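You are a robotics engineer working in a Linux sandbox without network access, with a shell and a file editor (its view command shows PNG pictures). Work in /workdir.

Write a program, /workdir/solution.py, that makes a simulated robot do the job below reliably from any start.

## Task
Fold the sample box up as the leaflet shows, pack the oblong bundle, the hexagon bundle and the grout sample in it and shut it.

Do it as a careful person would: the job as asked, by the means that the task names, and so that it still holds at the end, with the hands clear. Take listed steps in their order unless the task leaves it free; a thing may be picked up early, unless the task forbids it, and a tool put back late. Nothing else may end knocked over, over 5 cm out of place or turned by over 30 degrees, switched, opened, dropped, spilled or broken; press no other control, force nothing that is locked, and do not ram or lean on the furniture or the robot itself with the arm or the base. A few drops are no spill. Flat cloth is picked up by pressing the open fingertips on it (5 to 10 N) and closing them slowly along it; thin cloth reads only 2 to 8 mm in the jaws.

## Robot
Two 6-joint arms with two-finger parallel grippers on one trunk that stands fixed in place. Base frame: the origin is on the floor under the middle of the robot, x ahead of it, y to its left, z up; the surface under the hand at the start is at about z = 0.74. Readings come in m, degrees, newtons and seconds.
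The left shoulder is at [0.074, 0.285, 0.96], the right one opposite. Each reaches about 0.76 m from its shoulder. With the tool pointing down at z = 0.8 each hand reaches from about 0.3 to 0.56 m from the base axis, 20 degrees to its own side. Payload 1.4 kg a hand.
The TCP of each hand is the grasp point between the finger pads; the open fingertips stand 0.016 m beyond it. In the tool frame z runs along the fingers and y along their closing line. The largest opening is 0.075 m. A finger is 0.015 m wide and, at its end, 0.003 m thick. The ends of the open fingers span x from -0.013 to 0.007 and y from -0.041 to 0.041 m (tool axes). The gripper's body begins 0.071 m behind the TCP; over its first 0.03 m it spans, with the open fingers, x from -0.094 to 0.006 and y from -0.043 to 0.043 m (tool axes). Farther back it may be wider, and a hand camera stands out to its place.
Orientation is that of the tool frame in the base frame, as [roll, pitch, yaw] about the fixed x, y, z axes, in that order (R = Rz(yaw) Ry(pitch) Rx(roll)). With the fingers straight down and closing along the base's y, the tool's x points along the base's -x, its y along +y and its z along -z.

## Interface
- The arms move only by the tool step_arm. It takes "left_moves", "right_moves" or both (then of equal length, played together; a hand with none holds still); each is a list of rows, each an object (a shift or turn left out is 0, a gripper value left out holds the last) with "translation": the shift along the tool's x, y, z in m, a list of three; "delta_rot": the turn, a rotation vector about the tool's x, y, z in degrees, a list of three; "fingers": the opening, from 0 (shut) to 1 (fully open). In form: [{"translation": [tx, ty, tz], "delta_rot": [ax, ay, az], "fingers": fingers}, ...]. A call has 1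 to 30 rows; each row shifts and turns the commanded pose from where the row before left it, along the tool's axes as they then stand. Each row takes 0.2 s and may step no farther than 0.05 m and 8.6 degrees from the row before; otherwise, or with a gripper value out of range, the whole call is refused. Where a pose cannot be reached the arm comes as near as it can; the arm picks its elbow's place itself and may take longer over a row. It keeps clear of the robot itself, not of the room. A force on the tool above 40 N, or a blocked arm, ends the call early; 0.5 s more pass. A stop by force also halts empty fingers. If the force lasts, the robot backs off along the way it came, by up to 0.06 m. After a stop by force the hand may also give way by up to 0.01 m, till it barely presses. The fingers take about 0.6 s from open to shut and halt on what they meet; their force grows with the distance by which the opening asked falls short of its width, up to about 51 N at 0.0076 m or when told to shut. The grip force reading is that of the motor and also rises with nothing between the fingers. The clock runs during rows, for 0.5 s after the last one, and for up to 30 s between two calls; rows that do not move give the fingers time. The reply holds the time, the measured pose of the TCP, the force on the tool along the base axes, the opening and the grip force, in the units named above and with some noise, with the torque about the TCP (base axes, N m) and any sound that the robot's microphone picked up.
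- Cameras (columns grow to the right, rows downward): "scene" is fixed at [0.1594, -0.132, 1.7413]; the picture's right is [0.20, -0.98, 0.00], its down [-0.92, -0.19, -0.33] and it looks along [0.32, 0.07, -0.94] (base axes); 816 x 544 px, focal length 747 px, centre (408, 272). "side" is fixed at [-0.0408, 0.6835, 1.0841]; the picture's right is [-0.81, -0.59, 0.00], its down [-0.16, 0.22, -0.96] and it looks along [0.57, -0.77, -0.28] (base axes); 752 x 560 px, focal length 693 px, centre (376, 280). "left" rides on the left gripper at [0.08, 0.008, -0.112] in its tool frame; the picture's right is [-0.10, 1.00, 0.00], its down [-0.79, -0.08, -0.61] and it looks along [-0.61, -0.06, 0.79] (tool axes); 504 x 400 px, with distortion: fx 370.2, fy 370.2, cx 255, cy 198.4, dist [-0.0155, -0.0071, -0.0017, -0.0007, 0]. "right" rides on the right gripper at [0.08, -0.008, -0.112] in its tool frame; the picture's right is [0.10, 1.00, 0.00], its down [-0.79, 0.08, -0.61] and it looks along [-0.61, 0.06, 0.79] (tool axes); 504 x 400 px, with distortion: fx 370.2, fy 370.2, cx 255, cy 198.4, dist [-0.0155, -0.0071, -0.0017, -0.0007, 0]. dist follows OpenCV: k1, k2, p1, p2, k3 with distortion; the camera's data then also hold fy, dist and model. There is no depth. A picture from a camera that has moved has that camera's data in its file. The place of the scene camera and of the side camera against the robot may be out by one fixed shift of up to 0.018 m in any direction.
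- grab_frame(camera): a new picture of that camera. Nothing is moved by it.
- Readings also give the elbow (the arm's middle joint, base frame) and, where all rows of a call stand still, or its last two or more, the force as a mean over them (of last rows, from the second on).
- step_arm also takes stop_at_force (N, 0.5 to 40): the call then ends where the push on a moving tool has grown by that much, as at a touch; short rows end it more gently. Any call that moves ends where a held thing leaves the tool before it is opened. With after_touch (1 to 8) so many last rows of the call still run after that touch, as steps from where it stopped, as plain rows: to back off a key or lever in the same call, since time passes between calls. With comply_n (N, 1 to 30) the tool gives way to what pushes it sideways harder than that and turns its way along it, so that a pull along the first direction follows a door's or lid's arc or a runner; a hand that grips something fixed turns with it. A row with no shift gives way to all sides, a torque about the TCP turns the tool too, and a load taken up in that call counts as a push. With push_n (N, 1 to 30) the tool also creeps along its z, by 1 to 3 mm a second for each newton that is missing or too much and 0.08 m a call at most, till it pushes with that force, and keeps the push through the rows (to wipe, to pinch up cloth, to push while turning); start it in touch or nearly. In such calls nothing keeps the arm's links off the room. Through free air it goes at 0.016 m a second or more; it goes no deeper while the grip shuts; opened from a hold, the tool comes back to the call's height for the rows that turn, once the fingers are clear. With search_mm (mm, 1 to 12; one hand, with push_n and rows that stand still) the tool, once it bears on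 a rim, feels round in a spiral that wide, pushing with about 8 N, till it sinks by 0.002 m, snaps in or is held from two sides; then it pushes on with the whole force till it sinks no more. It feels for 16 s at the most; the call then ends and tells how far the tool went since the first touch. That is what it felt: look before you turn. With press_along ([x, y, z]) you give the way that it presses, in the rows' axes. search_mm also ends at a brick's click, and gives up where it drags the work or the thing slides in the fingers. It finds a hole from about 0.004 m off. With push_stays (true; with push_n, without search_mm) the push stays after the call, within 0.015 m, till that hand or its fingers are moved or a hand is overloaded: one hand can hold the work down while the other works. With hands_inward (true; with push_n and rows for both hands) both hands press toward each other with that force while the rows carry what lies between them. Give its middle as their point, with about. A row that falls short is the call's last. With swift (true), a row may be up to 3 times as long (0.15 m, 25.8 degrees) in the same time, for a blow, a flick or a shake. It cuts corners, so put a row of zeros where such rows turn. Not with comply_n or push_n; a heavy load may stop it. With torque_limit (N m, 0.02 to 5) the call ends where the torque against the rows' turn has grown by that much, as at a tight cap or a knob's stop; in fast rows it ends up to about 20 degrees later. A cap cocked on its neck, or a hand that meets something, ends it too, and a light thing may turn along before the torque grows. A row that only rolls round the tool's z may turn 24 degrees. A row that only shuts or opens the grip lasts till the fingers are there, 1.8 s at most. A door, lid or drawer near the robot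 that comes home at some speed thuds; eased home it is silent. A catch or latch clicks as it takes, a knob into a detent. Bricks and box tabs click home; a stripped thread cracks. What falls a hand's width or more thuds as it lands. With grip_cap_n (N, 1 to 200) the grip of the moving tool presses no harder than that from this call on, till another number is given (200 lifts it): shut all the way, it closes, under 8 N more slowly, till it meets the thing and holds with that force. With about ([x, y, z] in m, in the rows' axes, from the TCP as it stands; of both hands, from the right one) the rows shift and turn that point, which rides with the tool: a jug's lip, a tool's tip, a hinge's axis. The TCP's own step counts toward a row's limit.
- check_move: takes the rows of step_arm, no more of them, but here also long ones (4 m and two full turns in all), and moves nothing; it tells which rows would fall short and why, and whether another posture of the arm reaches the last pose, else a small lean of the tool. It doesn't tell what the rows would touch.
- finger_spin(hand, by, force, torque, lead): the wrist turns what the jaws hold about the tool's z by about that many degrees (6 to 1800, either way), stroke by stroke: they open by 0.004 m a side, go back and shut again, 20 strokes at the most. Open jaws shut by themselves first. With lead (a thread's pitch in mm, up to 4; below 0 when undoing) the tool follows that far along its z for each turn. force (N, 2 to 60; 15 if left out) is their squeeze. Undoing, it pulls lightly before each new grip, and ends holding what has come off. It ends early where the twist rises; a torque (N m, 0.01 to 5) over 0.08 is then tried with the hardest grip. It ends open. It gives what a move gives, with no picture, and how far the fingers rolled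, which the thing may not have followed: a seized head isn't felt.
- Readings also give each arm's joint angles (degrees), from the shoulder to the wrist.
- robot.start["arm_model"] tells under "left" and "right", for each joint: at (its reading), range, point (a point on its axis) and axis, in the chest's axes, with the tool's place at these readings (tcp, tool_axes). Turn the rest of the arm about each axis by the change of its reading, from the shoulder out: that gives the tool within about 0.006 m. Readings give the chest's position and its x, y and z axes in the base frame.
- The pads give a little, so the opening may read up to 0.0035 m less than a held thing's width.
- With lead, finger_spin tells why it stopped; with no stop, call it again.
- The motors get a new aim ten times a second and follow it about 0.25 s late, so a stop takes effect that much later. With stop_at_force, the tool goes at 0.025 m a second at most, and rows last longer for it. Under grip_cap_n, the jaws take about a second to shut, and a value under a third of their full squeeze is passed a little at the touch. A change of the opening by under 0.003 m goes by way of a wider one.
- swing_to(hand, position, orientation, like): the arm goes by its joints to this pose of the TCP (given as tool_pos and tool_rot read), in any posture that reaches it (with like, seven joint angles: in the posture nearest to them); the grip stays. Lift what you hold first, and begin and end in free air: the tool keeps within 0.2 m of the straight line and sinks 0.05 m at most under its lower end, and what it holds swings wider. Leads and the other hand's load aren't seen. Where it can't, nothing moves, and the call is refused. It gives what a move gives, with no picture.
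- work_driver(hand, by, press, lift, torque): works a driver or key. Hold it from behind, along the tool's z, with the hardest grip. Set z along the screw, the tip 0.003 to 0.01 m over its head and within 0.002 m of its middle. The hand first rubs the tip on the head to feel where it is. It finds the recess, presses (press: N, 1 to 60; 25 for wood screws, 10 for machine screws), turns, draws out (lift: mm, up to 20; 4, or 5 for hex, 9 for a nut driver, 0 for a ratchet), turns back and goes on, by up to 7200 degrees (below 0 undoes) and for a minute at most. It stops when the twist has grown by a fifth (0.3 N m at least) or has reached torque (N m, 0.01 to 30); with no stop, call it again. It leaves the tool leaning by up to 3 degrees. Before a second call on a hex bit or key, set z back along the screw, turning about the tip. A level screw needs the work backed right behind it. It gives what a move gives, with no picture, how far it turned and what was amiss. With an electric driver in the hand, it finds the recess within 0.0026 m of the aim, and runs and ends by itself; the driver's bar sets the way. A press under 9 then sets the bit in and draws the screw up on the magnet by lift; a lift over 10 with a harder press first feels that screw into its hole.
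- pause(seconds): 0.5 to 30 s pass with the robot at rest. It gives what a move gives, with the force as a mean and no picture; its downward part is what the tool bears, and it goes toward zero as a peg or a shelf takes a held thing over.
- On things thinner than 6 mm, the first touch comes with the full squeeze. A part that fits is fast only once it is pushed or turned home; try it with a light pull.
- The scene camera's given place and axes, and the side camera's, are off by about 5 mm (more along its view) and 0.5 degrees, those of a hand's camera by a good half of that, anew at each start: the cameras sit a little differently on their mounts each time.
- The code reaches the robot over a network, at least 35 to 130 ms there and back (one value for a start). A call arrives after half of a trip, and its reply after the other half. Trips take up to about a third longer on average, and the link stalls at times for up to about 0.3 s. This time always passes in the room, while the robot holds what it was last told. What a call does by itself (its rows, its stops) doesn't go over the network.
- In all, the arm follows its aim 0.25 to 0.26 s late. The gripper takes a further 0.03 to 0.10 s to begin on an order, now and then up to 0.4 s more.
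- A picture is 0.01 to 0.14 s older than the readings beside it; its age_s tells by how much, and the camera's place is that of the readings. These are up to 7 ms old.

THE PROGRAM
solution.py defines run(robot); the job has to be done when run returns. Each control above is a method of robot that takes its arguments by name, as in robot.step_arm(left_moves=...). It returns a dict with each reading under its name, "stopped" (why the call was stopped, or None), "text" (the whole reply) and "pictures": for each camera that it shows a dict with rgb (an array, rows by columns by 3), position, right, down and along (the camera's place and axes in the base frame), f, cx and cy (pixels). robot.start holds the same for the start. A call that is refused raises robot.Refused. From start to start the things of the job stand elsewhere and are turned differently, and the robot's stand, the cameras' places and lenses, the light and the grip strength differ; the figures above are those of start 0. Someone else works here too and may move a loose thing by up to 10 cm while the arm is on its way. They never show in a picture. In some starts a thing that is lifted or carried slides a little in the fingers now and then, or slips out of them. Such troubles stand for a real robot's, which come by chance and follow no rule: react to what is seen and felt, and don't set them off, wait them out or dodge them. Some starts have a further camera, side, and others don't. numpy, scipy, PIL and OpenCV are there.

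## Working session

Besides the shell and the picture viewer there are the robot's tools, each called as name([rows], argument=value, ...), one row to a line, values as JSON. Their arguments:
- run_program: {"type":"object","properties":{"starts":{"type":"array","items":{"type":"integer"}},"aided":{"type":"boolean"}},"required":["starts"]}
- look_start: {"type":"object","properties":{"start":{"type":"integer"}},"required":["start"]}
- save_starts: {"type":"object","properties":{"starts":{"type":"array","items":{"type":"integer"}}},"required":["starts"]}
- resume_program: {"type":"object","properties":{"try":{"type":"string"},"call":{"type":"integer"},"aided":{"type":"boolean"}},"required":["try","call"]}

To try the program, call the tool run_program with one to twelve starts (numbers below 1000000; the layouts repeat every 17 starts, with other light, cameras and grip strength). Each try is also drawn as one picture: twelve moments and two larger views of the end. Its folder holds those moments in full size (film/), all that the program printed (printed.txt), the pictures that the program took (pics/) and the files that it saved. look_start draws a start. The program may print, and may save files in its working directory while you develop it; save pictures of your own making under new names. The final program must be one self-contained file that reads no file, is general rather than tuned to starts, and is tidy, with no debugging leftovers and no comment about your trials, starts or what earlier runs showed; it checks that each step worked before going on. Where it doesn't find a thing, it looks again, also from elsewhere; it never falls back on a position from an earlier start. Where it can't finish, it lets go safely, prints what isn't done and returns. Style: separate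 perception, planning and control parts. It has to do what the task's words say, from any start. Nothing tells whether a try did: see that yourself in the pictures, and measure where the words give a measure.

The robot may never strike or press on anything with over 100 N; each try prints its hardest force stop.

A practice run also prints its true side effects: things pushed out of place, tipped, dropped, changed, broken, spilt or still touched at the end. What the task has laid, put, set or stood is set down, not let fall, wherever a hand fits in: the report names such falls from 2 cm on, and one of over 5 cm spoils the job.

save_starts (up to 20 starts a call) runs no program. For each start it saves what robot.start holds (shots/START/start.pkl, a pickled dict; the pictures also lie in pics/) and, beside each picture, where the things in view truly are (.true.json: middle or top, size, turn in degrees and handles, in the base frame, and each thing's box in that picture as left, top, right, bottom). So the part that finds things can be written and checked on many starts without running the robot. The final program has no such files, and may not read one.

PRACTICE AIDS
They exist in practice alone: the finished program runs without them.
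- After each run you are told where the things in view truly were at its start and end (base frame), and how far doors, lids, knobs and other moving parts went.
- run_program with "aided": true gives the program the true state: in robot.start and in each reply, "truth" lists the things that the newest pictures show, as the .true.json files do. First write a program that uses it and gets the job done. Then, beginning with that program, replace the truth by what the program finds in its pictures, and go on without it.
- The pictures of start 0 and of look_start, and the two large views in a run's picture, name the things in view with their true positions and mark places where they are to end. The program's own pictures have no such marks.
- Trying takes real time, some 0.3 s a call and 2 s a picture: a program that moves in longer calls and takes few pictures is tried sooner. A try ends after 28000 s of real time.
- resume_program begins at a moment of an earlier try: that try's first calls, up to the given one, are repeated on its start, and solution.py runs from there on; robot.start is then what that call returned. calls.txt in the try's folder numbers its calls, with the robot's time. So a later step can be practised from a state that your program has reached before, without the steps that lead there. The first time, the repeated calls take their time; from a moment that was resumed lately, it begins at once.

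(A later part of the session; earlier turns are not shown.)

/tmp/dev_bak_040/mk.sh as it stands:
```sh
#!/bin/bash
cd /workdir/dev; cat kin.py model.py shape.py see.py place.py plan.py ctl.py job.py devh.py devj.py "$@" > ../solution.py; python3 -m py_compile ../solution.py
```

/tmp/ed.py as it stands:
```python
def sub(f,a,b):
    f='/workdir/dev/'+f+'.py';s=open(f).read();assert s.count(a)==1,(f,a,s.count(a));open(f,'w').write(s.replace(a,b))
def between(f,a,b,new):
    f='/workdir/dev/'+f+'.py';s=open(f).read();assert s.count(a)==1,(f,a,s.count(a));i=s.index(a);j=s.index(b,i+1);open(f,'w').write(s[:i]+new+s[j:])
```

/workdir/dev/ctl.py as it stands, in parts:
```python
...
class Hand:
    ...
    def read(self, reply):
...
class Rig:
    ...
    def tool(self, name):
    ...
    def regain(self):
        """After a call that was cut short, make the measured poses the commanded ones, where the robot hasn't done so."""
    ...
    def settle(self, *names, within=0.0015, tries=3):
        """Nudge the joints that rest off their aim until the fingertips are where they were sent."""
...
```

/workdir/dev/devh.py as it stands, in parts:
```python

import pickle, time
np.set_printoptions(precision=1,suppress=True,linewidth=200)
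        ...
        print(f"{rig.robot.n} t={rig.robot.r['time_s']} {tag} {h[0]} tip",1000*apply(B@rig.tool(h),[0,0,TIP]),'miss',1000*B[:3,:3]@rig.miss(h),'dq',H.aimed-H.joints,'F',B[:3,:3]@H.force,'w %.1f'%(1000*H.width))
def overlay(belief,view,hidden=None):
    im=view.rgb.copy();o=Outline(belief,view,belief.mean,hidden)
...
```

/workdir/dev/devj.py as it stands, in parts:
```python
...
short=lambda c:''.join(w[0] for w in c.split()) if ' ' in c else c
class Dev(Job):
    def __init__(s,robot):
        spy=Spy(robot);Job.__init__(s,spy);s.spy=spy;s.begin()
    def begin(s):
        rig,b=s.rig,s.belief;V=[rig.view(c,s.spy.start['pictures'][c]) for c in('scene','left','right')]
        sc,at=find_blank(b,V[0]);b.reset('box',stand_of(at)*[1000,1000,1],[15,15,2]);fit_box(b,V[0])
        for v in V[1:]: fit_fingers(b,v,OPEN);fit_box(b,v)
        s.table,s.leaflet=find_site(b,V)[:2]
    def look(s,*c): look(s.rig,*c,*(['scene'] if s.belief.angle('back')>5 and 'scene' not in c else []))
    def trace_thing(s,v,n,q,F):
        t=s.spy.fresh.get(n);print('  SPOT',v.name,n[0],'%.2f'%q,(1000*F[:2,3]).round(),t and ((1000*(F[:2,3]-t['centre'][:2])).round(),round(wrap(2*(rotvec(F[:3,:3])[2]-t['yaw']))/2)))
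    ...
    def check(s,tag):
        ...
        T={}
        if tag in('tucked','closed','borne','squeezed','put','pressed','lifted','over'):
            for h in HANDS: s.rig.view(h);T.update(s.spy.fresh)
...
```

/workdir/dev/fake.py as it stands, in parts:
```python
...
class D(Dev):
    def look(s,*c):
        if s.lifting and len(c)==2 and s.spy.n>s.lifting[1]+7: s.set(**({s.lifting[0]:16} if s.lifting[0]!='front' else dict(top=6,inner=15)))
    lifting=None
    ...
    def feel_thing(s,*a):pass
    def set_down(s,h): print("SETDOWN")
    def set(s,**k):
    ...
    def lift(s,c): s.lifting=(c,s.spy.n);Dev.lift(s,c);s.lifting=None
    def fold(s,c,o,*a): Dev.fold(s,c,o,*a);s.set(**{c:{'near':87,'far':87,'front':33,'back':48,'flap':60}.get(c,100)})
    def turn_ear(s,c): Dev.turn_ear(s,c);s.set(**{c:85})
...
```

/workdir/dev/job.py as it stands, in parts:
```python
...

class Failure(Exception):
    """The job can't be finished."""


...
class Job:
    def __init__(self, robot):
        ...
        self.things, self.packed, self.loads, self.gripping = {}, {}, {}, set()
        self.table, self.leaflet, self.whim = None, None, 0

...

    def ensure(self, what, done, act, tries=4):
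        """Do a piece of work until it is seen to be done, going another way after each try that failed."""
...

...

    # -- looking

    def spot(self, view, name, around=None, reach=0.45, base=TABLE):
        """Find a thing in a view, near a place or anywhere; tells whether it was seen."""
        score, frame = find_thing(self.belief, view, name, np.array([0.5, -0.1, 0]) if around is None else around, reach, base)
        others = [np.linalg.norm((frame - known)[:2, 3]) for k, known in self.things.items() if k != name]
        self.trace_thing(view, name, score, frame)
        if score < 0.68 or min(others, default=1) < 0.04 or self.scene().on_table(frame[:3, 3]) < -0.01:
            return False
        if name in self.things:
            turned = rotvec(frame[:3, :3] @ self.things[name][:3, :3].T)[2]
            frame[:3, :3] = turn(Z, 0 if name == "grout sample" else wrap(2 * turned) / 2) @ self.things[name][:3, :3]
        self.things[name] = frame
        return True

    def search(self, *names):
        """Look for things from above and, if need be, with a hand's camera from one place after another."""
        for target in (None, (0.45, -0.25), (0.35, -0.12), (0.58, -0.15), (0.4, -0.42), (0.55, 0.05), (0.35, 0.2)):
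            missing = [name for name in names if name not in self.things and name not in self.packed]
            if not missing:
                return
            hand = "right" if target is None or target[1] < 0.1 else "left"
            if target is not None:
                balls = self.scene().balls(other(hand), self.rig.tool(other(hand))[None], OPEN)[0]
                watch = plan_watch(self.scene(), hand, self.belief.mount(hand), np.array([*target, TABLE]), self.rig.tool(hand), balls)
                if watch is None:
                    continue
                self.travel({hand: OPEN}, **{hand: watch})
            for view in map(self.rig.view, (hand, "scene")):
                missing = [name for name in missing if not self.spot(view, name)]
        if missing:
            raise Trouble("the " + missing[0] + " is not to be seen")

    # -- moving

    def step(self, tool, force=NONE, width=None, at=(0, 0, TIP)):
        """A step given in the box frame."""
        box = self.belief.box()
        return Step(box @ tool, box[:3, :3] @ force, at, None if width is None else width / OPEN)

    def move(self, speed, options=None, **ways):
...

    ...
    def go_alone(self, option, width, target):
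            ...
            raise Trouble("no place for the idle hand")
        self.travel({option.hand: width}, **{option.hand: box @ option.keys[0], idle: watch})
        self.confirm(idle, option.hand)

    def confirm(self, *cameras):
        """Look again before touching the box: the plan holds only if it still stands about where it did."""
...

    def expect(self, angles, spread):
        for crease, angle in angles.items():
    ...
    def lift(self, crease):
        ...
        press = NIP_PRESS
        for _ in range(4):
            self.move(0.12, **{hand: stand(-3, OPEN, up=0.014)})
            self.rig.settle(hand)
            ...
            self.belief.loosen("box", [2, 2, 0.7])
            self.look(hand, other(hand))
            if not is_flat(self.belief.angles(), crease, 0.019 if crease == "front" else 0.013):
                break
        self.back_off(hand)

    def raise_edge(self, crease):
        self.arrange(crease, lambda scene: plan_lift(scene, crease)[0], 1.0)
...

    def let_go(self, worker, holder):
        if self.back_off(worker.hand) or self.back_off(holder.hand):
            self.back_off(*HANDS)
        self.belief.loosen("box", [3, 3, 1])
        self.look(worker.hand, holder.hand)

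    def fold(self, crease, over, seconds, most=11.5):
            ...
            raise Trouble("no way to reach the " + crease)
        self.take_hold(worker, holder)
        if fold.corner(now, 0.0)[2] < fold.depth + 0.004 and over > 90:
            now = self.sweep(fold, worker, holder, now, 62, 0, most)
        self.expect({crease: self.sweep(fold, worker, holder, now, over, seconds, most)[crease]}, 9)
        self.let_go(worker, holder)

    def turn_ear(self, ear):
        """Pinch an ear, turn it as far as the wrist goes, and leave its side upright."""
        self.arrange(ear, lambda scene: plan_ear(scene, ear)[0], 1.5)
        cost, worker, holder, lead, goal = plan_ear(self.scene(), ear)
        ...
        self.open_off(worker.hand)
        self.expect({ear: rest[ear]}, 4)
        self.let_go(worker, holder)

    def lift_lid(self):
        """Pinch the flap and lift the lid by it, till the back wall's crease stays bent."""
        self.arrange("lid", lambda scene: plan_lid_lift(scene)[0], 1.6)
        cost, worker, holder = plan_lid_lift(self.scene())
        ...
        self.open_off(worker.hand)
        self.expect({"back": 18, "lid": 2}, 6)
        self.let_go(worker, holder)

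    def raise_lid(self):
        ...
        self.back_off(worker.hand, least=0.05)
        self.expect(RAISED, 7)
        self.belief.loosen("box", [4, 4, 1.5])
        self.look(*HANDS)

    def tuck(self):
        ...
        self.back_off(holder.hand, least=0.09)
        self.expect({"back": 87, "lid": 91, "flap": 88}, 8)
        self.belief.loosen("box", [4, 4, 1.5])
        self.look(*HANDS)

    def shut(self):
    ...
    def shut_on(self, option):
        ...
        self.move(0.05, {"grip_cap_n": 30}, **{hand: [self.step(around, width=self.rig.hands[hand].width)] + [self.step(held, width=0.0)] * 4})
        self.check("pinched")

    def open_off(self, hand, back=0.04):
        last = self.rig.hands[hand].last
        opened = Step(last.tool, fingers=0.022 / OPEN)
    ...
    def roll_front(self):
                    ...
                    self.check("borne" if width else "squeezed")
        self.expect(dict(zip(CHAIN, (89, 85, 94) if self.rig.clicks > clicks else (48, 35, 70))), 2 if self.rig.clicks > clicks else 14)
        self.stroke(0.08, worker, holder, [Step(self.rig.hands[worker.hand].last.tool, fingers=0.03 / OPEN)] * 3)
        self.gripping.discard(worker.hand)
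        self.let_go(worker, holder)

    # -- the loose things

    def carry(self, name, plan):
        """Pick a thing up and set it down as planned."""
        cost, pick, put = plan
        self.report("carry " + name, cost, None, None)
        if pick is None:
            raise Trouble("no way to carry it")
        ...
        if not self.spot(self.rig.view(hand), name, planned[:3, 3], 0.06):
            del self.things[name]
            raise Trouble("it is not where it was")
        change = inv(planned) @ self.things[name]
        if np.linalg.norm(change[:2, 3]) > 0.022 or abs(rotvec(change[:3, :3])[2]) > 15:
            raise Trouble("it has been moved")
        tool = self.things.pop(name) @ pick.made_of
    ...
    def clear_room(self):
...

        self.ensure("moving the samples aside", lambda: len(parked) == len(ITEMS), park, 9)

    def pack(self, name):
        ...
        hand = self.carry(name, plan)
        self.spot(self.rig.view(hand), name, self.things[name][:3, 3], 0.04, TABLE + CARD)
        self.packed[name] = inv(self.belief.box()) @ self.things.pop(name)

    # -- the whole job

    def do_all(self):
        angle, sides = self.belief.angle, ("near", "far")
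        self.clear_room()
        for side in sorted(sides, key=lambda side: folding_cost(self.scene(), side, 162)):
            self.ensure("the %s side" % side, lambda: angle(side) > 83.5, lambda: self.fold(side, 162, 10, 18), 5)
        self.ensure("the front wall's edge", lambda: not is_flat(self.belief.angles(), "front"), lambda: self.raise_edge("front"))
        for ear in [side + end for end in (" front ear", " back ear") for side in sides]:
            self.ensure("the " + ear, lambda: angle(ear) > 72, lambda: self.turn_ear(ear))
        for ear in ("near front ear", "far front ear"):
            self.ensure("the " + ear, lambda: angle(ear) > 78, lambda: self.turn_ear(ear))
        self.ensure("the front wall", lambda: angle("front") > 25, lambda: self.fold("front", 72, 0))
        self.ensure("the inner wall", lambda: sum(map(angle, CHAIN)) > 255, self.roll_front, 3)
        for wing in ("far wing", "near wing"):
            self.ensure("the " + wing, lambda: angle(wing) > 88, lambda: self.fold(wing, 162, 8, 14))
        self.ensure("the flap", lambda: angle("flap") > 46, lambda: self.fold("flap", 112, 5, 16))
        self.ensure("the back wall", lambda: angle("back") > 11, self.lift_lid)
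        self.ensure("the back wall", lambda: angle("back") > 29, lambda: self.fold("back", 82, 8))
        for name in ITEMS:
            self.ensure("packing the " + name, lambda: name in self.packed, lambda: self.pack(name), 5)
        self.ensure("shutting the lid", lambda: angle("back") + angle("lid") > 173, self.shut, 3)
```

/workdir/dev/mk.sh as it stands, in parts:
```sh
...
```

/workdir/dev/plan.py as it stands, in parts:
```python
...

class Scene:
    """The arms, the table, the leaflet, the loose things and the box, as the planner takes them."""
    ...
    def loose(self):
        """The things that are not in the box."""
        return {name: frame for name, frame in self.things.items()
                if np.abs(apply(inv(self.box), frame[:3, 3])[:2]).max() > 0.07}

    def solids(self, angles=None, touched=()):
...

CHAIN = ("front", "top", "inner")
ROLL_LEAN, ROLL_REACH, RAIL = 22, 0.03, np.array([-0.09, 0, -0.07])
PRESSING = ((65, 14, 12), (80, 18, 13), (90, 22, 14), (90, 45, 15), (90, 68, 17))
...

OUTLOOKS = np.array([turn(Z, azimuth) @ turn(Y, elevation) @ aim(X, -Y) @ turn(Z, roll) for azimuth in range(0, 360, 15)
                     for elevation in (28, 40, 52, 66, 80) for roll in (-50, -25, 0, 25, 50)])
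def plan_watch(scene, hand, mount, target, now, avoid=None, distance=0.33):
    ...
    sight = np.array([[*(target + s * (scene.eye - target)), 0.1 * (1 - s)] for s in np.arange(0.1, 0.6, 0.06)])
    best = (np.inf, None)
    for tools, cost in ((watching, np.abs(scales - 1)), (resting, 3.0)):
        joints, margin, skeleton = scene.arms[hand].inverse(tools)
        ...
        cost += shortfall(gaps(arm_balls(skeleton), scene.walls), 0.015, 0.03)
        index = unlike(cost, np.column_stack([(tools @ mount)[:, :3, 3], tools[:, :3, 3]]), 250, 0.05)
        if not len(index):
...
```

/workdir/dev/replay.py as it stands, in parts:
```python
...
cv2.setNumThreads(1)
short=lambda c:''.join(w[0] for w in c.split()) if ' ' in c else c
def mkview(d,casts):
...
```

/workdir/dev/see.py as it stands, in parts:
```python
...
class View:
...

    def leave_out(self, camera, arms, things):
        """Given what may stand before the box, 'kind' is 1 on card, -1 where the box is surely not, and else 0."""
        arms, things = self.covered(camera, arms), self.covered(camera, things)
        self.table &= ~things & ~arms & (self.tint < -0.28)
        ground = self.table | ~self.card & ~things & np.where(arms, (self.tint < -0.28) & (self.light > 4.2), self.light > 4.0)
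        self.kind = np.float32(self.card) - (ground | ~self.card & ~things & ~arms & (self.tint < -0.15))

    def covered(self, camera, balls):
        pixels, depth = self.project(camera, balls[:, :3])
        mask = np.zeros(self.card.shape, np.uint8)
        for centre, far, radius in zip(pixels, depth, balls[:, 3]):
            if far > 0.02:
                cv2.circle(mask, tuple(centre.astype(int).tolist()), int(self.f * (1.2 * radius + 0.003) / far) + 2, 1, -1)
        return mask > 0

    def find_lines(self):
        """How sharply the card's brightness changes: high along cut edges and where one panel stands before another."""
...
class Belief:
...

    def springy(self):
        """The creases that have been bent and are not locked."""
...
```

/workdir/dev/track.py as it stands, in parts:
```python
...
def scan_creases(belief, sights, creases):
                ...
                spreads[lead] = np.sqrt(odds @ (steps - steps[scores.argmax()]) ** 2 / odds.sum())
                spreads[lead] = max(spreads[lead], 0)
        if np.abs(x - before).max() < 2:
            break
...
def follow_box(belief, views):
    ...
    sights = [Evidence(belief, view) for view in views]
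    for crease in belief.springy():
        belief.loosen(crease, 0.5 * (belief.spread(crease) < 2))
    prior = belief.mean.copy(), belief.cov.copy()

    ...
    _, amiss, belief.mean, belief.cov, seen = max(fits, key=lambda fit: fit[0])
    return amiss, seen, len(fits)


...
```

```bash
cd /workdir; cat > /tmp/e1.py <<'E'
exec(open('/tmp/ed.py').read())
between('see','    def leave_out','    def find_lines','''    def leave_out(self, camera, arms, things):
        """Given what may stand before the box, 'kind' is 1 on card, -1 where the box is surely not, and else 0."""
        arms, things = self.covered(camera, arms), self.covered(camera, things)
        blue = ~self.card & ~things & (self.tint < -0.28)
        self.table = blue & ~arms
        self.kind = np.float32(self.card) - (blue & (self.light > 4.2) | ~self.card & ~things & ~arms & ((self.light > 4.0) | (self.tint < -0.15)))

    def covered(self, camera, balls):
        pixels, depth = self.project(camera, balls[:, :3])
        mask = np.zeros(self.card.shape, np.uint8)
        for centre, far, radius in zip(pixels, depth, balls[:, 3]):
            if far > 0.02:
                cv2.circle(mask, tuple(centre.astype(int).tolist()), int(self.f * (1.2 * radius + 0.006 * far) / far) + 2, 1, -1)
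        return cv2.morphologyEx(mask, cv2.MORPH_CLOSE, np.ones((17, 17))) > 0

''')
between('track','    for crease in belief.springy():\n        belief.loosen(crease, 0.5','    prior =','''    for crease in belief.springy():
        belief.loosen(crease, 0.5 * (belief.spread(crease) < 2))
''')
sub('track','''                spreads[lead] = max(spreads[lead], 0)
''','')
sub('see','''    def springy(self):''','''    def shape(self):
        """The panels' corners in the box frame."""
        return [apply(frame, ring) for frame, ring in zip(panel_frames(self.angles()).values(), EDGES.corners)]

    def springy(self):''')
between('plan','OUTLOOKS = ','    best = (np.inf, None)\n    for tools, cost in ((watching','''IN_SIGHT = unit([0, -0.15, 1])
OUTLOOKS = np.array([turn(Z, azimuth) @ turn(Y, elevation) @ aim(X, -Y) @ turn(Z, roll) for azimuth in range(0, 360, 15)
                     for elevation in (30, 42, 54, 68, 82) for roll in (-50, -25, 0, 25, 50)])


def plan_watch(scene, hand, mount, target, now, avoid=None, tried=(), distance=0.33):
    """A pose from which the hand's camera sees the target, clear of other balls, of poses tried before and of the
    scene camera's view; failing that, one in which the hand is out of the way and only turned toward it."""
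    scales, own = np.repeat([0.8, 1.0, 1.25, 1.5, 1.8], len(OUTLOOKS)), np.sign(BASES[hand][1])
    axes = np.tile(OUTLOOKS, (5, 1, 1))
    watching = tool_poses(axes, target - distance * scales[:, None] * (axes @ IN_SIGHT), (0, 0, 0)) @ inv(mount)
    resting = np.array([pose(turn(Z, yaw) @ aim(-Z, -X), (x, own * y, z)) for yaw in range(-100, 101, 25) for x in (0.26, 0.33, 0.4)
                        for y in (0.2, 0.27, 0.34, 0.45, 0.55) for z in (0.9, 1.0, 1.08)])
    cameras = resting @ mount
    astray = np.arccos((unit(target - cameras[:, :3, 3]) * (cameras[:, :3, :3] @ IN_SIGHT)).sum(1))
    sight = np.array([[*(target + s * (scene.eye - target)), 0.1 * (1 - s)] for s in np.arange(0.1, 0.6, 0.06)])
''')
sub('plan','(resting, 3.0)):','(resting, 2.4 + 1.5 * np.minimum(astray, 1))):')
sub('plan','''        index = unlike(cost, np.column_stack([(tools @ mount)''','''        cost += sum(3 * np.exp(-((tools - old) @ mount[:, 3])[:, :3].__pow__(2).sum(1) / 0.15 ** 2) for old in tried)
        index = unlike(cost, np.column_stack([(tools @ mount)'''.replace('((tools - old) @ mount[:, 3])[:, :3].__pow__(2).sum(1)','np.square((tools - old) @ mount[:, 3]).sum(1)'))

sub('job','''class Failure(''','''class Surprise(Trouble):
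    """Before anything was touched, things turned out to be other than planned."""


class Failure(''')
sub('job','self.table, self.leaflet, self.whim = None, None, 0','self.table, self.leaflet, self.whim, self.amiss = None, None, 0, False')
between('job','    def ensure(','    def set_down','''    def ensure(self, what, done, act, creases=(), tries=5):
        """Do a piece of work on these creases until it is seen to be done, going another way after each try that failed."""
        self.rig.bumps = 0
        for self.whim in range(tries):
            try:
                if done():
                    return
                act()
            except Surprise as surprise:
                print("%s: %s" % (what, surprise))
                self.review()
            except Trouble as trouble:
                print("%s: %s" % (what, trouble))
                self.get_clear()
                self.belief.loosen("box", [8, 8, 2])
                for crease in {*self.belief.springy(), *creases}:
                    self.belief.loosen(crease, 20 if crease in creases else 3)
                self.inspect()
        if not done():
            raise Failure(what)

    def get_clear(self):
        """Put down what is carried, let go of what is held, and take the hands up."""
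        for hand in list(self.loads):
            self.set_down(hand)
        for hand in list(self.gripping):
            self.back_off(hand)
        for apart in (0, 0.03, 0.05, 0.05):
            stop = self.back_off(*HANDS, apart=apart)
            if self.rig.unsure and not stop:
                self.rig.regain()
            if not stop and not self.rig.unsure:
                break

''')
sub('job','''    # -- looking

''','''    # -- looking

    def survey(self):
        """Find the cameras' true places, the blank, the table and the leaflet; with the hands aside, if need be."""
        pictures = self.rig.robot.start["pictures"]
        for aside in (None, (0.27, 0.3, 1.05), (0.25, 0.42, 1.0)):
            if aside:
                self.rig.move(**{h: pose(aim(-Z, -X), aside * np.array([1, np.sign(BASES[h][1]), 1])) for h in HANDS})
            views = [self.view(camera, None if aside else pictures[camera]) for camera in ("scene", *HANDS)]
            if not aside:
                for view in views[1:]:
                    fit_fingers(self.belief, view, OPEN)
            share, box = find_blank(self.belief, views[0])
            self.belief.reset("box", stand_of(box) * [1000, 1000, 1], [15, 15, 2])
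            borne = [fit_box(self.belief, view)[0] for view in views]
            self.report("survey %.2f %s" % (share, borne), 0, None, None)
            if share > 0.4 and borne[0] > 60:
                self.table, self.leaflet = find_site(self.belief, views)
                if self.leaflet is not None:
                    return
        raise Failure("finding the blank and the leaflet")

    def view(self, camera, picture=None):
        view, box = self.rig.view(camera, picture), self.belief.box()
        arms = [balls[0] for name, hand in self.rig.hands.items() for tool in [self.rig.tool(name)[None]]
                for balls in (hand_balls(tool, hand.width), arm_balls(hand.arm.inverse(tool)[2]))]
        things = [carried((box @ frame)[None], thing_balls(name))[0] for name, frame in self.packed.items()]
        things += [carried(self.rig.tool(hand)[None], load)[0] for hand, load in self.loads.items()]
        things += [carried(frame[None], thing_balls(name))[0] for name, frame in self.things.items() if is_inside(box, frame)]
        view.leave_out(self.belief.camera(view), np.vstack(arms), np.vstack([np.zeros((0, 4)), *things]) + [0, 0, 0, 0.005])
        return view

    def look(self, *hands):
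        """Bring the belief about the box up to date from these hands' cameras and the scene camera."""
        self.amiss = follow_box(self.belief, [self.view(camera) for camera in (*hands, "scene")])

    def review(self):
        if self.amiss or self.belief.unsure(5):
            self.inspect()

    def inspect(self):
        """Look at the box from afar with both hands' cameras, and from other sides while some of it stays unclear."""
        tried = []
        for _ in range(3):
            middles = np.array([corners.mean(0) for corners in self.belief.shape()])
            unsure = middles[EDGES.family(self.belief.unsure(5))]
            target = apply(self.belief.box(), np.vstack([middles[:1], unsure if len(unsure) else middles]).mean(0))
            scene, goals, avoid = self.scene(), {}, None
            for hand in HANDS[::1 if target[1] > 0 else -1]:
                watch = plan_watch(scene, hand, self.belief.mount(hand), target, self.rig.tool(hand), avoid, tried)
                if watch is not None:
                    goals[hand], avoid = watch, scene.balls(hand, watch[None], OPEN)[0]
            tried += goals.values()
            try:
                self.travel(dict.fromkeys(goals, OPEN), **goals)
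            except Trouble as trouble:
                print("looking at the box: %s" % trouble)
                self.get_clear()
            self.look(*HANDS)
            if not self.amiss and not self.belief.unsure(5):
                return
        for crease in self.belief.unsure(5):
            self.belief.reset(crease, self.belief.angle(crease), 4.9)

''')
between('job','    def confirm','    def expect','''    def confirm(self, *hands):
        """Look again before touching the box: the plan holds only if it still stands about as it did."""
        stand, shape = stand_of(self.belief.box()), np.vstack(self.belief.shape())
        self.look(*hands)
        if np.linalg.norm((stand_of(self.belief.box()) - stand) * [1, 1, 0.002]) > 0.025:
            raise Surprise("the box is not where it was")
        if np.linalg.norm(np.vstack(self.belief.shape()) - shape, axis=1).max() > 0.016:
            raise Surprise("the box is not bent as it seemed")

''')
sub('job','self.travel({option.hand: width}, **{option.hand: box','self.travel({option.hand: width, idle: OPEN}, **{option.hand: box')
between('job','''        for _ in range(4):
            self.move(0.12, **{hand: stand(-3, OPEN, up=0.014)})''','    def raise_edge','''        for nips in range(4):
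            self.move(0.12, **{hand: stand(-3, OPEN, up=0.014)})
            self.rig.settle(hand)
            try:
                caught = nip(press)
            except Trouble as trouble:
                if "force" not in str(trouble):
                    raise
                caught, press = False, press - 4
            self.move(0.1, {"grip_cap_n": 200}, **{hand: stand(10, OPEN, up=0.035, asked=OPEN)})
            self.gripping.discard(hand)
            self.expect({"top": 4}, 2 * SURE * (crease == "front")) if crease == "front" else None
            self.expect({fold.panel: 9 + 7 * caught}, 11)
            self.belief.loosen("box", [2, 2, 0.7])
            self.look(hand, other(hand))
            unsure = fold.panel in self.belief.unsure(5)
            if nips > 0 if unsure else not is_flat(self.belief.angles(), crease, 0.019 if crease == "front" else 0.013):
                break
        self.back_off(hand)
        self.review()

'''.replace('''            self.expect({"top": 4}, 2 * SURE * (crease == "front")) if crease == "front" else None
''','''            self.expect({"top": 4} if crease == "front" else {}, 2)
'''))
between('job','    def let_go','    def fold(','''    def let_go(self, worker, holder):
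        if self.back_off(worker.hand) or self.back_off(holder.hand):
            self.back_off(*HANDS)
        self.belief.loosen("box", [3, 3, 1])

''')
sub('job','''        self.take_hold(worker, holder)
        if fold.corner(now, 0.0)[2] <''','''        self.take_hold(worker, holder)
        now = self.belief.angles()
        if fold.corner(now, 0.0)[2] <''')
sub('job','''[crease]}, 9)
        self.let_go(worker, holder)
''','''[crease]}, 9)
        for name in fold.family[1:]:
            self.expect({name: -22 if "ear" in name else now[name]}, 14 if "ear" in name else 8 if name == "inner" else 3.5)
        self.let_go(worker, holder)
        self.inspect()
''')
sub('job','''        self.expect({ear: rest[ear]}, 4)
        self.let_go(worker, holder)
''','''        self.expect({ear: rest[ear]}, 4)
        self.belief.loosen(PANELS[ear][0], 2)
        self.let_go(worker, holder)
        self.look(worker.hand, holder.hand)
        self.review()
''')
sub('job','''        self.expect({"back": 18, "lid": 2}, 6)
        self.let_go(worker, holder)
''','''        self.expect({"back": 18, "lid": 2, "flap": self.belief.angle("flap")}, 5.5)
        self.let_go(worker, holder)
        self.inspect()
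''')
sub('job','''        self.expect(RAISED, 7)
        self.belief.loosen("box", [4, 4, 1.5])
        self.look(*HANDS)
''','''        self.expect(RAISED, 7)
        self.belief.loosen("box", [4, 4, 1.5])
        self.inspect()
''')
sub('job','''        self.expect({"back": 87, "lid": 91, "flap": 88}, 8)
        self.belief.loosen("box", [4, 4, 1.5])
        self.look(*HANDS)
''','''        self.expect({"back": 88, "lid": 92}, 6)
        self.expect({"flap": 87, "near wing": 93, "far wing": 93}, SURE)
        self.belief.loosen("box", [4, 4, 1.5])
        self.inspect()
''')
sub('job','''        self.look(hand, other(hand))
        return share''','''        self.look(hand, other(hand))
        self.review()
        return share''')
sub('job','''        self.check("pinched")
''','''        self.check("pinched")
        if self.rig.hands[hand].width < 0.001:
            raise Trouble("the card is not between the fingers")
''')
sub('job','''        self.expect(dict(zip(CHAIN, (89, 85, 94) if self.rig.clicks > clicks else (48, 35, 70))), 2 if self.rig.clicks > clicks else 14)
''','''        self.expect(*((LATCHED, 3) if self.rig.clicks > clicks else (dict(zip(CHAIN, (50, 33, 70))), 12)))
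''')
sub('job','''        self.gripping.discard(worker.hand)
        self.let_go(worker, holder)
''','''        self.gripping.discard(worker.hand)
        self.let_go(worker, holder)
        self.inspect()

    def lock_front(self):
        """With its tabs in their slots, the front wall holds its ears and the sides square."""
        square = {**LATCHED, "near": 90, "far": 90, "near front ear": 88, "far front ear": 88}
        self.expect(square, 1)
        self.belief.locked.update(square)
''')
sub('plan','CHAIN = ("front", "top", "inner")\n','CHAIN, LATCHED = ("front", "top", "inner"), {"front": 89.5, "top": 89, "inner": 90}\n')
sub('plan','''        return {name: frame for name, frame in self.things.items()
                if np.abs(apply(inv(self.box), frame[:3, 3])[:2]).max() > 0.07}
''','''        return {name: frame for name, frame in self.things.items() if not is_inside(self.box, frame)}
''')
sub('plan','class Scene:','''def is_inside(box, frame):
    return np.abs(apply(inv(box), frame[:3, 3])[:2]).max() < 0.07


class Scene:''')
sub('job','''            del self.things[name]
            raise Trouble("it is not where it was")''','''            del self.things[name]
            raise Surprise("it is not where it was")''')
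sub('job','raise Trouble("it has been moved")','raise Surprise("it has been moved")')
sub('job','''        self.spot(self.rig.view(hand), name, self.things[name][:3, 3], 0.04, TABLE + CARD)
        self.packed[name] = inv(self.belief.box()) @ self.things.pop(name)
''','''        put = self.things.pop(name)
        if not any(self.spot(self.rig.view(camera), name, put[:3, 3], 0.05, TABLE + CARD) for camera in (hand, "scene", other(hand))):
            self.inspect()
            self.search(name)
        if is_inside(self.belief.box(), self.things[name]):
            self.packed[name] = inv(self.belief.box()) @ self.things.pop(name)
''')
between('job','    def do_all','\0' if 0 else '        for name in ITEMS:\n            self.ensure("packing','''    def do_all(self):
        angle, sides = self.belief.angle, ("near", "far")
        lid = ("back", "lid", "flap")
        self.survey()
        self.clear_room()
        for side in sorted(sides, key=lambda side: folding_cost(self.scene(), side, 162)):
            self.ensure("the %s side" % side, lambda: angle(side) > 81.5, lambda: self.fold(side, 162, 10, 18), FOLDS[side].family, 6)
        self.ensure("the front wall's edge", lambda: not is_flat(self.belief.angles(), "front"), lambda: self.raise_edge("front"), ["inner"])
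        for ear in [side + end for end in (" front ear", " back ear") for side in sides]:
            self.ensure("the " + ear, lambda: angle(ear) > 72, lambda: self.turn_ear(ear), [ear])
        for ear in ("near front ear", "far front ear"):
            self.ensure("the " + ear, lambda: angle(ear) > 76, lambda: self.turn_ear(ear), [ear])
        self.ensure("the front wall", lambda: angle("front") > 24, lambda: self.fold("front", 72, 0), CHAIN)
        self.ensure("the inner wall", lambda: sum(map(angle, CHAIN)) > 255, self.roll_front, CHAIN)
        self.lock_front()
        for wing in ("far wing", "near wing"):
            self.ensure("the " + wing, lambda: angle(wing) > 88, lambda: self.fold(wing, 162, 8, 14), [wing])
        self.ensure("the flap", lambda: angle("flap") > 46, lambda: self.fold("flap", 112, 5, 16), ["flap"])
        self.ensure("the back wall", lambda: angle("back") + 0.7 * angle("lid") > 11, self.lift_lid, lid)
        self.ensure("the back wall", lambda: angle("back") > 28, lambda: self.fold("back", 82, 8), lid)
''')
sub('job','lambda: self.pack(name), 5)','lambda: self.pack(name), tries=6)')
sub('job','self.shut, 3)','self.shut, lid)')
sub('job','park, 9)','park, tries=9)')
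sub('track','''    return amiss, seen, len(fits)
''','''    TRACE(amiss, seen, len(fits))
    return amiss > 1
''')
s=open('/workdir/dev/devh.py').read()
i=s.index('def overlay');s=s[:i]+'''def overlay(belief,view):
    im=view.rgb.copy();o=Outline(belief,view,belief.mean,~EDGES.family(()))
    for p,r in zip(o.pixels,o.rim): cv2.circle(im,tuple(np.round(p).astype(int).tolist()),0,(255,0,0) if r else (0,255,255),-1)
    return im
LAST=[]
def TRACE(*a): LAST[:]=a
short=lambda c:''.join(w[0] for w in c.split()) if ' ' in c else c
def record(rig,views,before,T):
    spy=rig.robot;b=rig.belief
    for v in views: cv2.imwrite(f'o{spy.n:04d}_{v.name}.jpg',overlay(b,v)[...,::-1],[cv2.IMWRITE_JPEG_QUALITY,92])
    pickle.dump(dict(views=[{**{k:x for k,x in v.__dict__.items() if k in('name','joints','rgb','given','f','centre','focal','dist','size')},'kind':np.int8(v.kind),'table':v.table,'cast':rig.casts[v.name]} for v in views],before=before,after=(b.mean,b.cov),truth=T,locked=set(b.locked),mounts=b.mounts),gzip.open(f'w{spy.n:04d}.pkl.gz','wb',1))
    t=T.get('sample box');box=''
    if t:
        e=b.get('box')-[*1000*np.array(t['centre'][:2]),t['yaw']];box='box %d %d %d'%tuple(np.round(e))+(' TILT %d'%t['tilt'] if t['tilt']>1 else '')
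    ang=' '.join(f"{short(c)}={b.angle(c):.0f}"+(f"/{T[c]['now']:.0f}" if c in T else '')+('~%d'%b.spread(c)[0] if b.spread(c)>5 else '') for c in CREASES if before[1][b.part[c],b.part[c]]>2.9**2 or c in T and abs(T[c]['now']-b.angle(c))>(6 if c in b.locked else 4))
    print(spy.n,'LOOK',''.join(v.name[0] for v in views),' '.join('%d-%d'%p for p in zip(*LAST[1])),('AMISS %.1f'%LAST[0] if LAST[0]>1 else '')+'*'*(LAST[2]-1),box,ang)
'''
open('/workdir/dev/devh.py','w').write(s.replace('import pickle, time','import pickle, time, gzip'))
between('devj','short=lambda','    def trace_thing','''class Dev(Job):
    def __init__(s,robot):
        spy=Spy(robot);Job.__init__(s,spy);s.spy=spy;s.seen=[];s.T={}
    def view(s,*a):
        v=Job.view(s,*a);s.seen.append(v);s.T.update(s.spy.fresh);return v
    def look(s,*c):
        s.seen,s.T,before=[],{},(s.belief.mean.copy(),s.belief.cov.copy());Job.look(s,*c);record(s.rig,s.seen,before,s.T)
''')
between('devj','    def ensure','def run','''    def ensure(s,what,*a,**k):
        try: Job.ensure(s,what,*a,**k)
        finally: print('DONE',what,s.spy.n,'t=%d'%s.spy.r['time_s'],'cpu=%d'%time.process_time())
''')
sub('devj',"if tag in('tucked','closed','borne','squeezed','put','pressed','lifted','over'):","if s.spy.start.get('truth') and tag in('tucked','closed','squeezed','pressed','over'):")
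sub('fake','''        if s.lifting and''','''        for k in s.belief.unsure(2): s.set(**{k:s.belief.angle(k)})
        if s.lifting and''')
sub('fake',"s.spy.n>s.lifting[1]+7","s.spy.n>s.lifting[1]+8")
E
python3 /tmp/e1.py; dev/mk.sh; cd dev; (time python3 fake.py 9 > /tmp/fake9.txt 2>&1); tail -5 /tmp/fake9.txt | cut -c1-200;  grep -E "^(DONE|FAILURE|PLAN 0|Traceback|[a-z].*: )" /tmp/dry/log.txt | cut -c1-100 | tail -8
```

```text
the far side: the card is not between the fingers
the far side: the card is not between the fingers
the far side: the card is not between the fingers
the far side: the card is not between the fingers
the far side: the card is not between the fingers
the far side: the card is not between the fingers
DONE the far side 117 t=211 cpu=82
FAILURE the far side
real	1m5.686s
user	1m21.344s
sys	0m0.953s
```

```bash
cd /workdir/dev; wc -l *.py; cat fake.py; cat mk.sh; cat ls.sh
```

```text
    20 an1.py
    42 an2.py
    17 an3.py
    20 an4.py
    26 an5.py
    29 an6.py
    25 an7.py
    27 an8.py
    13 calls.py
   205 ctl.py
    49 devh.py
    38 devj.py
    17 draw.py
    21 e1.py
    13 e10.py
    22 e11.py
    10 e12.py
    14 e13.py
     9 e14.py
    14 e15.py
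    34 e16.py
    33 e17.py
    26 e18.py
    10 e19.py
    30 e2.py
    43 e20.py
    25 e3.py
    23 e4.py
    27 e5.py
    52 e6.py
    44 e7.py
    42 e8.py
    44 e9.py
    65 exp_base.py
    45 fake.py
    66 fing.py
    56 fit0.py
   709 job.py
   154 kin.py
    23 map1.py
    96 model.py
    10 mont.py
    20 off.py
   123 place.py
   794 plan.py
    87 replay.py
    11 rsum.py
   412 see.py
    42 shape.py
    41 sim.py
    12 t1.py
    11 t2.py
    10 t3.py
    11 t4.py
    12 t5.py
    11 t6.py
     8 t7.py
     6 t8.py
   144 track.py
    24 util.py
  4067 total
# dry run of solution.py with an ideal robot (no contacts, no pictures): finds crashes
import sys,os;os.makedirs('/tmp/dry',exist_ok=True);os.chdir('/tmp/dry');sys.path.insert(0,'/workdir/dev')
from util import start,truth
exec(open('/workdir/solution.py').read())
S=int(sys.argv[1])
class Fake:
    class Refused(Exception):pass
    def __init__(s):
        s.start=start(S);s.r={k:v for k,v in s.start.items() if k!='pictures'};s.r.update(text='time_s: 0',stopped=None,pictures={})
        s.T={h:pose(Rot.from_euler('xyz',s.r[h+'_tool_rot'],degrees=True).as_matrix(),s.r[h+'_tool_pos']) for h in HANDS}
    def step_arm(s,**kw):
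        for h in HANDS:
            for r in kw.get(h+'_moves',[]):
                assert np.linalg.norm(r['translation'])<=.05 and np.linalg.norm(r['delta_rot'])<=8.6
                s.T[h]=s.T[h]@pose(Rot.from_rotvec(r['delta_rot'],degrees=True).as_matrix(),r['translation']);s.r[h+'_width']=max(r['fingers']*OPEN,s.min)
            H=J.rig.hands[h];T=H.arm.forward(H.aimed)
            s.r[h+'_tool_pos']=T[:3,3];s.r[h+'_tool_rot']=Rot.from_matrix(T[:3,:3]).as_euler('xyz',degrees=True)
        s.r['time_s']+=.5+.2*len(kw.get('left_moves') or kw.get('right_moves'));return s.r
    min=0
    def check_move(s,**kw): return dict(text='time_s: 0')
    def pause(s,seconds): s.r['time_s']+=seconds;return s.r
    def grab_frame(s,camera): return dict(text='time_s: 0',pictures=s.start['pictures'])
class D(Dev):
    def look(s,*c):
        for k in s.belief.unsure(2): s.set(**{k:s.belief.angle(k)})
        if s.lifting and len(c)==2 and s.spy.n>s.lifting[1]+8: s.set(**({s.lifting[0]:16} if s.lifting[0]!='front' else dict(top=6,inner=15)))
    lifting=None
    def check(s,t):pass
    def trace(s,*a):pass
    def spot(s,v,n,*a):
        if n not in s.things: t=truth(S)[n];s.things[n]=pose(turn(Z,t['yaw']),t['centre'])
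        return True
    def feel_thing(s,*a):pass
    def set_down(s,h): print("SETDOWN")
    def set(s,**k):
        for a,v in k.items(): s.belief.reset(a,v,.3)
    def lift(s,c): s.lifting=(c,s.spy.n);Dev.lift(s,c);s.lifting=None
    def fold(s,c,o,*a): Dev.fold(s,c,o,*a);s.set(**{c:{'near':87,'far':87,'front':33,'back':48,'flap':60}.get(c,100)})
    def turn_ear(s,c): Dev.turn_ear(s,c);s.set(**{c:85})
    def roll_front(s): Dev.roll_front(s);s.set(front=90,top=81,inner=98)
    def lift_lid(s): Dev.lift_lid(s);s.set(back=16,lid=2)
    def shut(s): Dev.shut(s);s.set(back=90,lid=90)
J=D(Fake())
try: J.do_all()
except Failure as e: print('FAILURE',e)
#!/bin/bash
cd /workdir/dev; cat kin.py model.py shape.py see.py track.py place.py plan.py ctl.py job.py devh.py devj.py "$@" > ../solution.py; python3 -m py_compile ../solution.py
#!/bin/bash
/workdir/dev/lg.sh $1 $2 | grep -v -e SPOT -e ' pinched' -e ' turned' -e '[0-9] back ' -e taken -e ' put ' -e 'a move was stopped' -e 'P [0-9]* carry'
```

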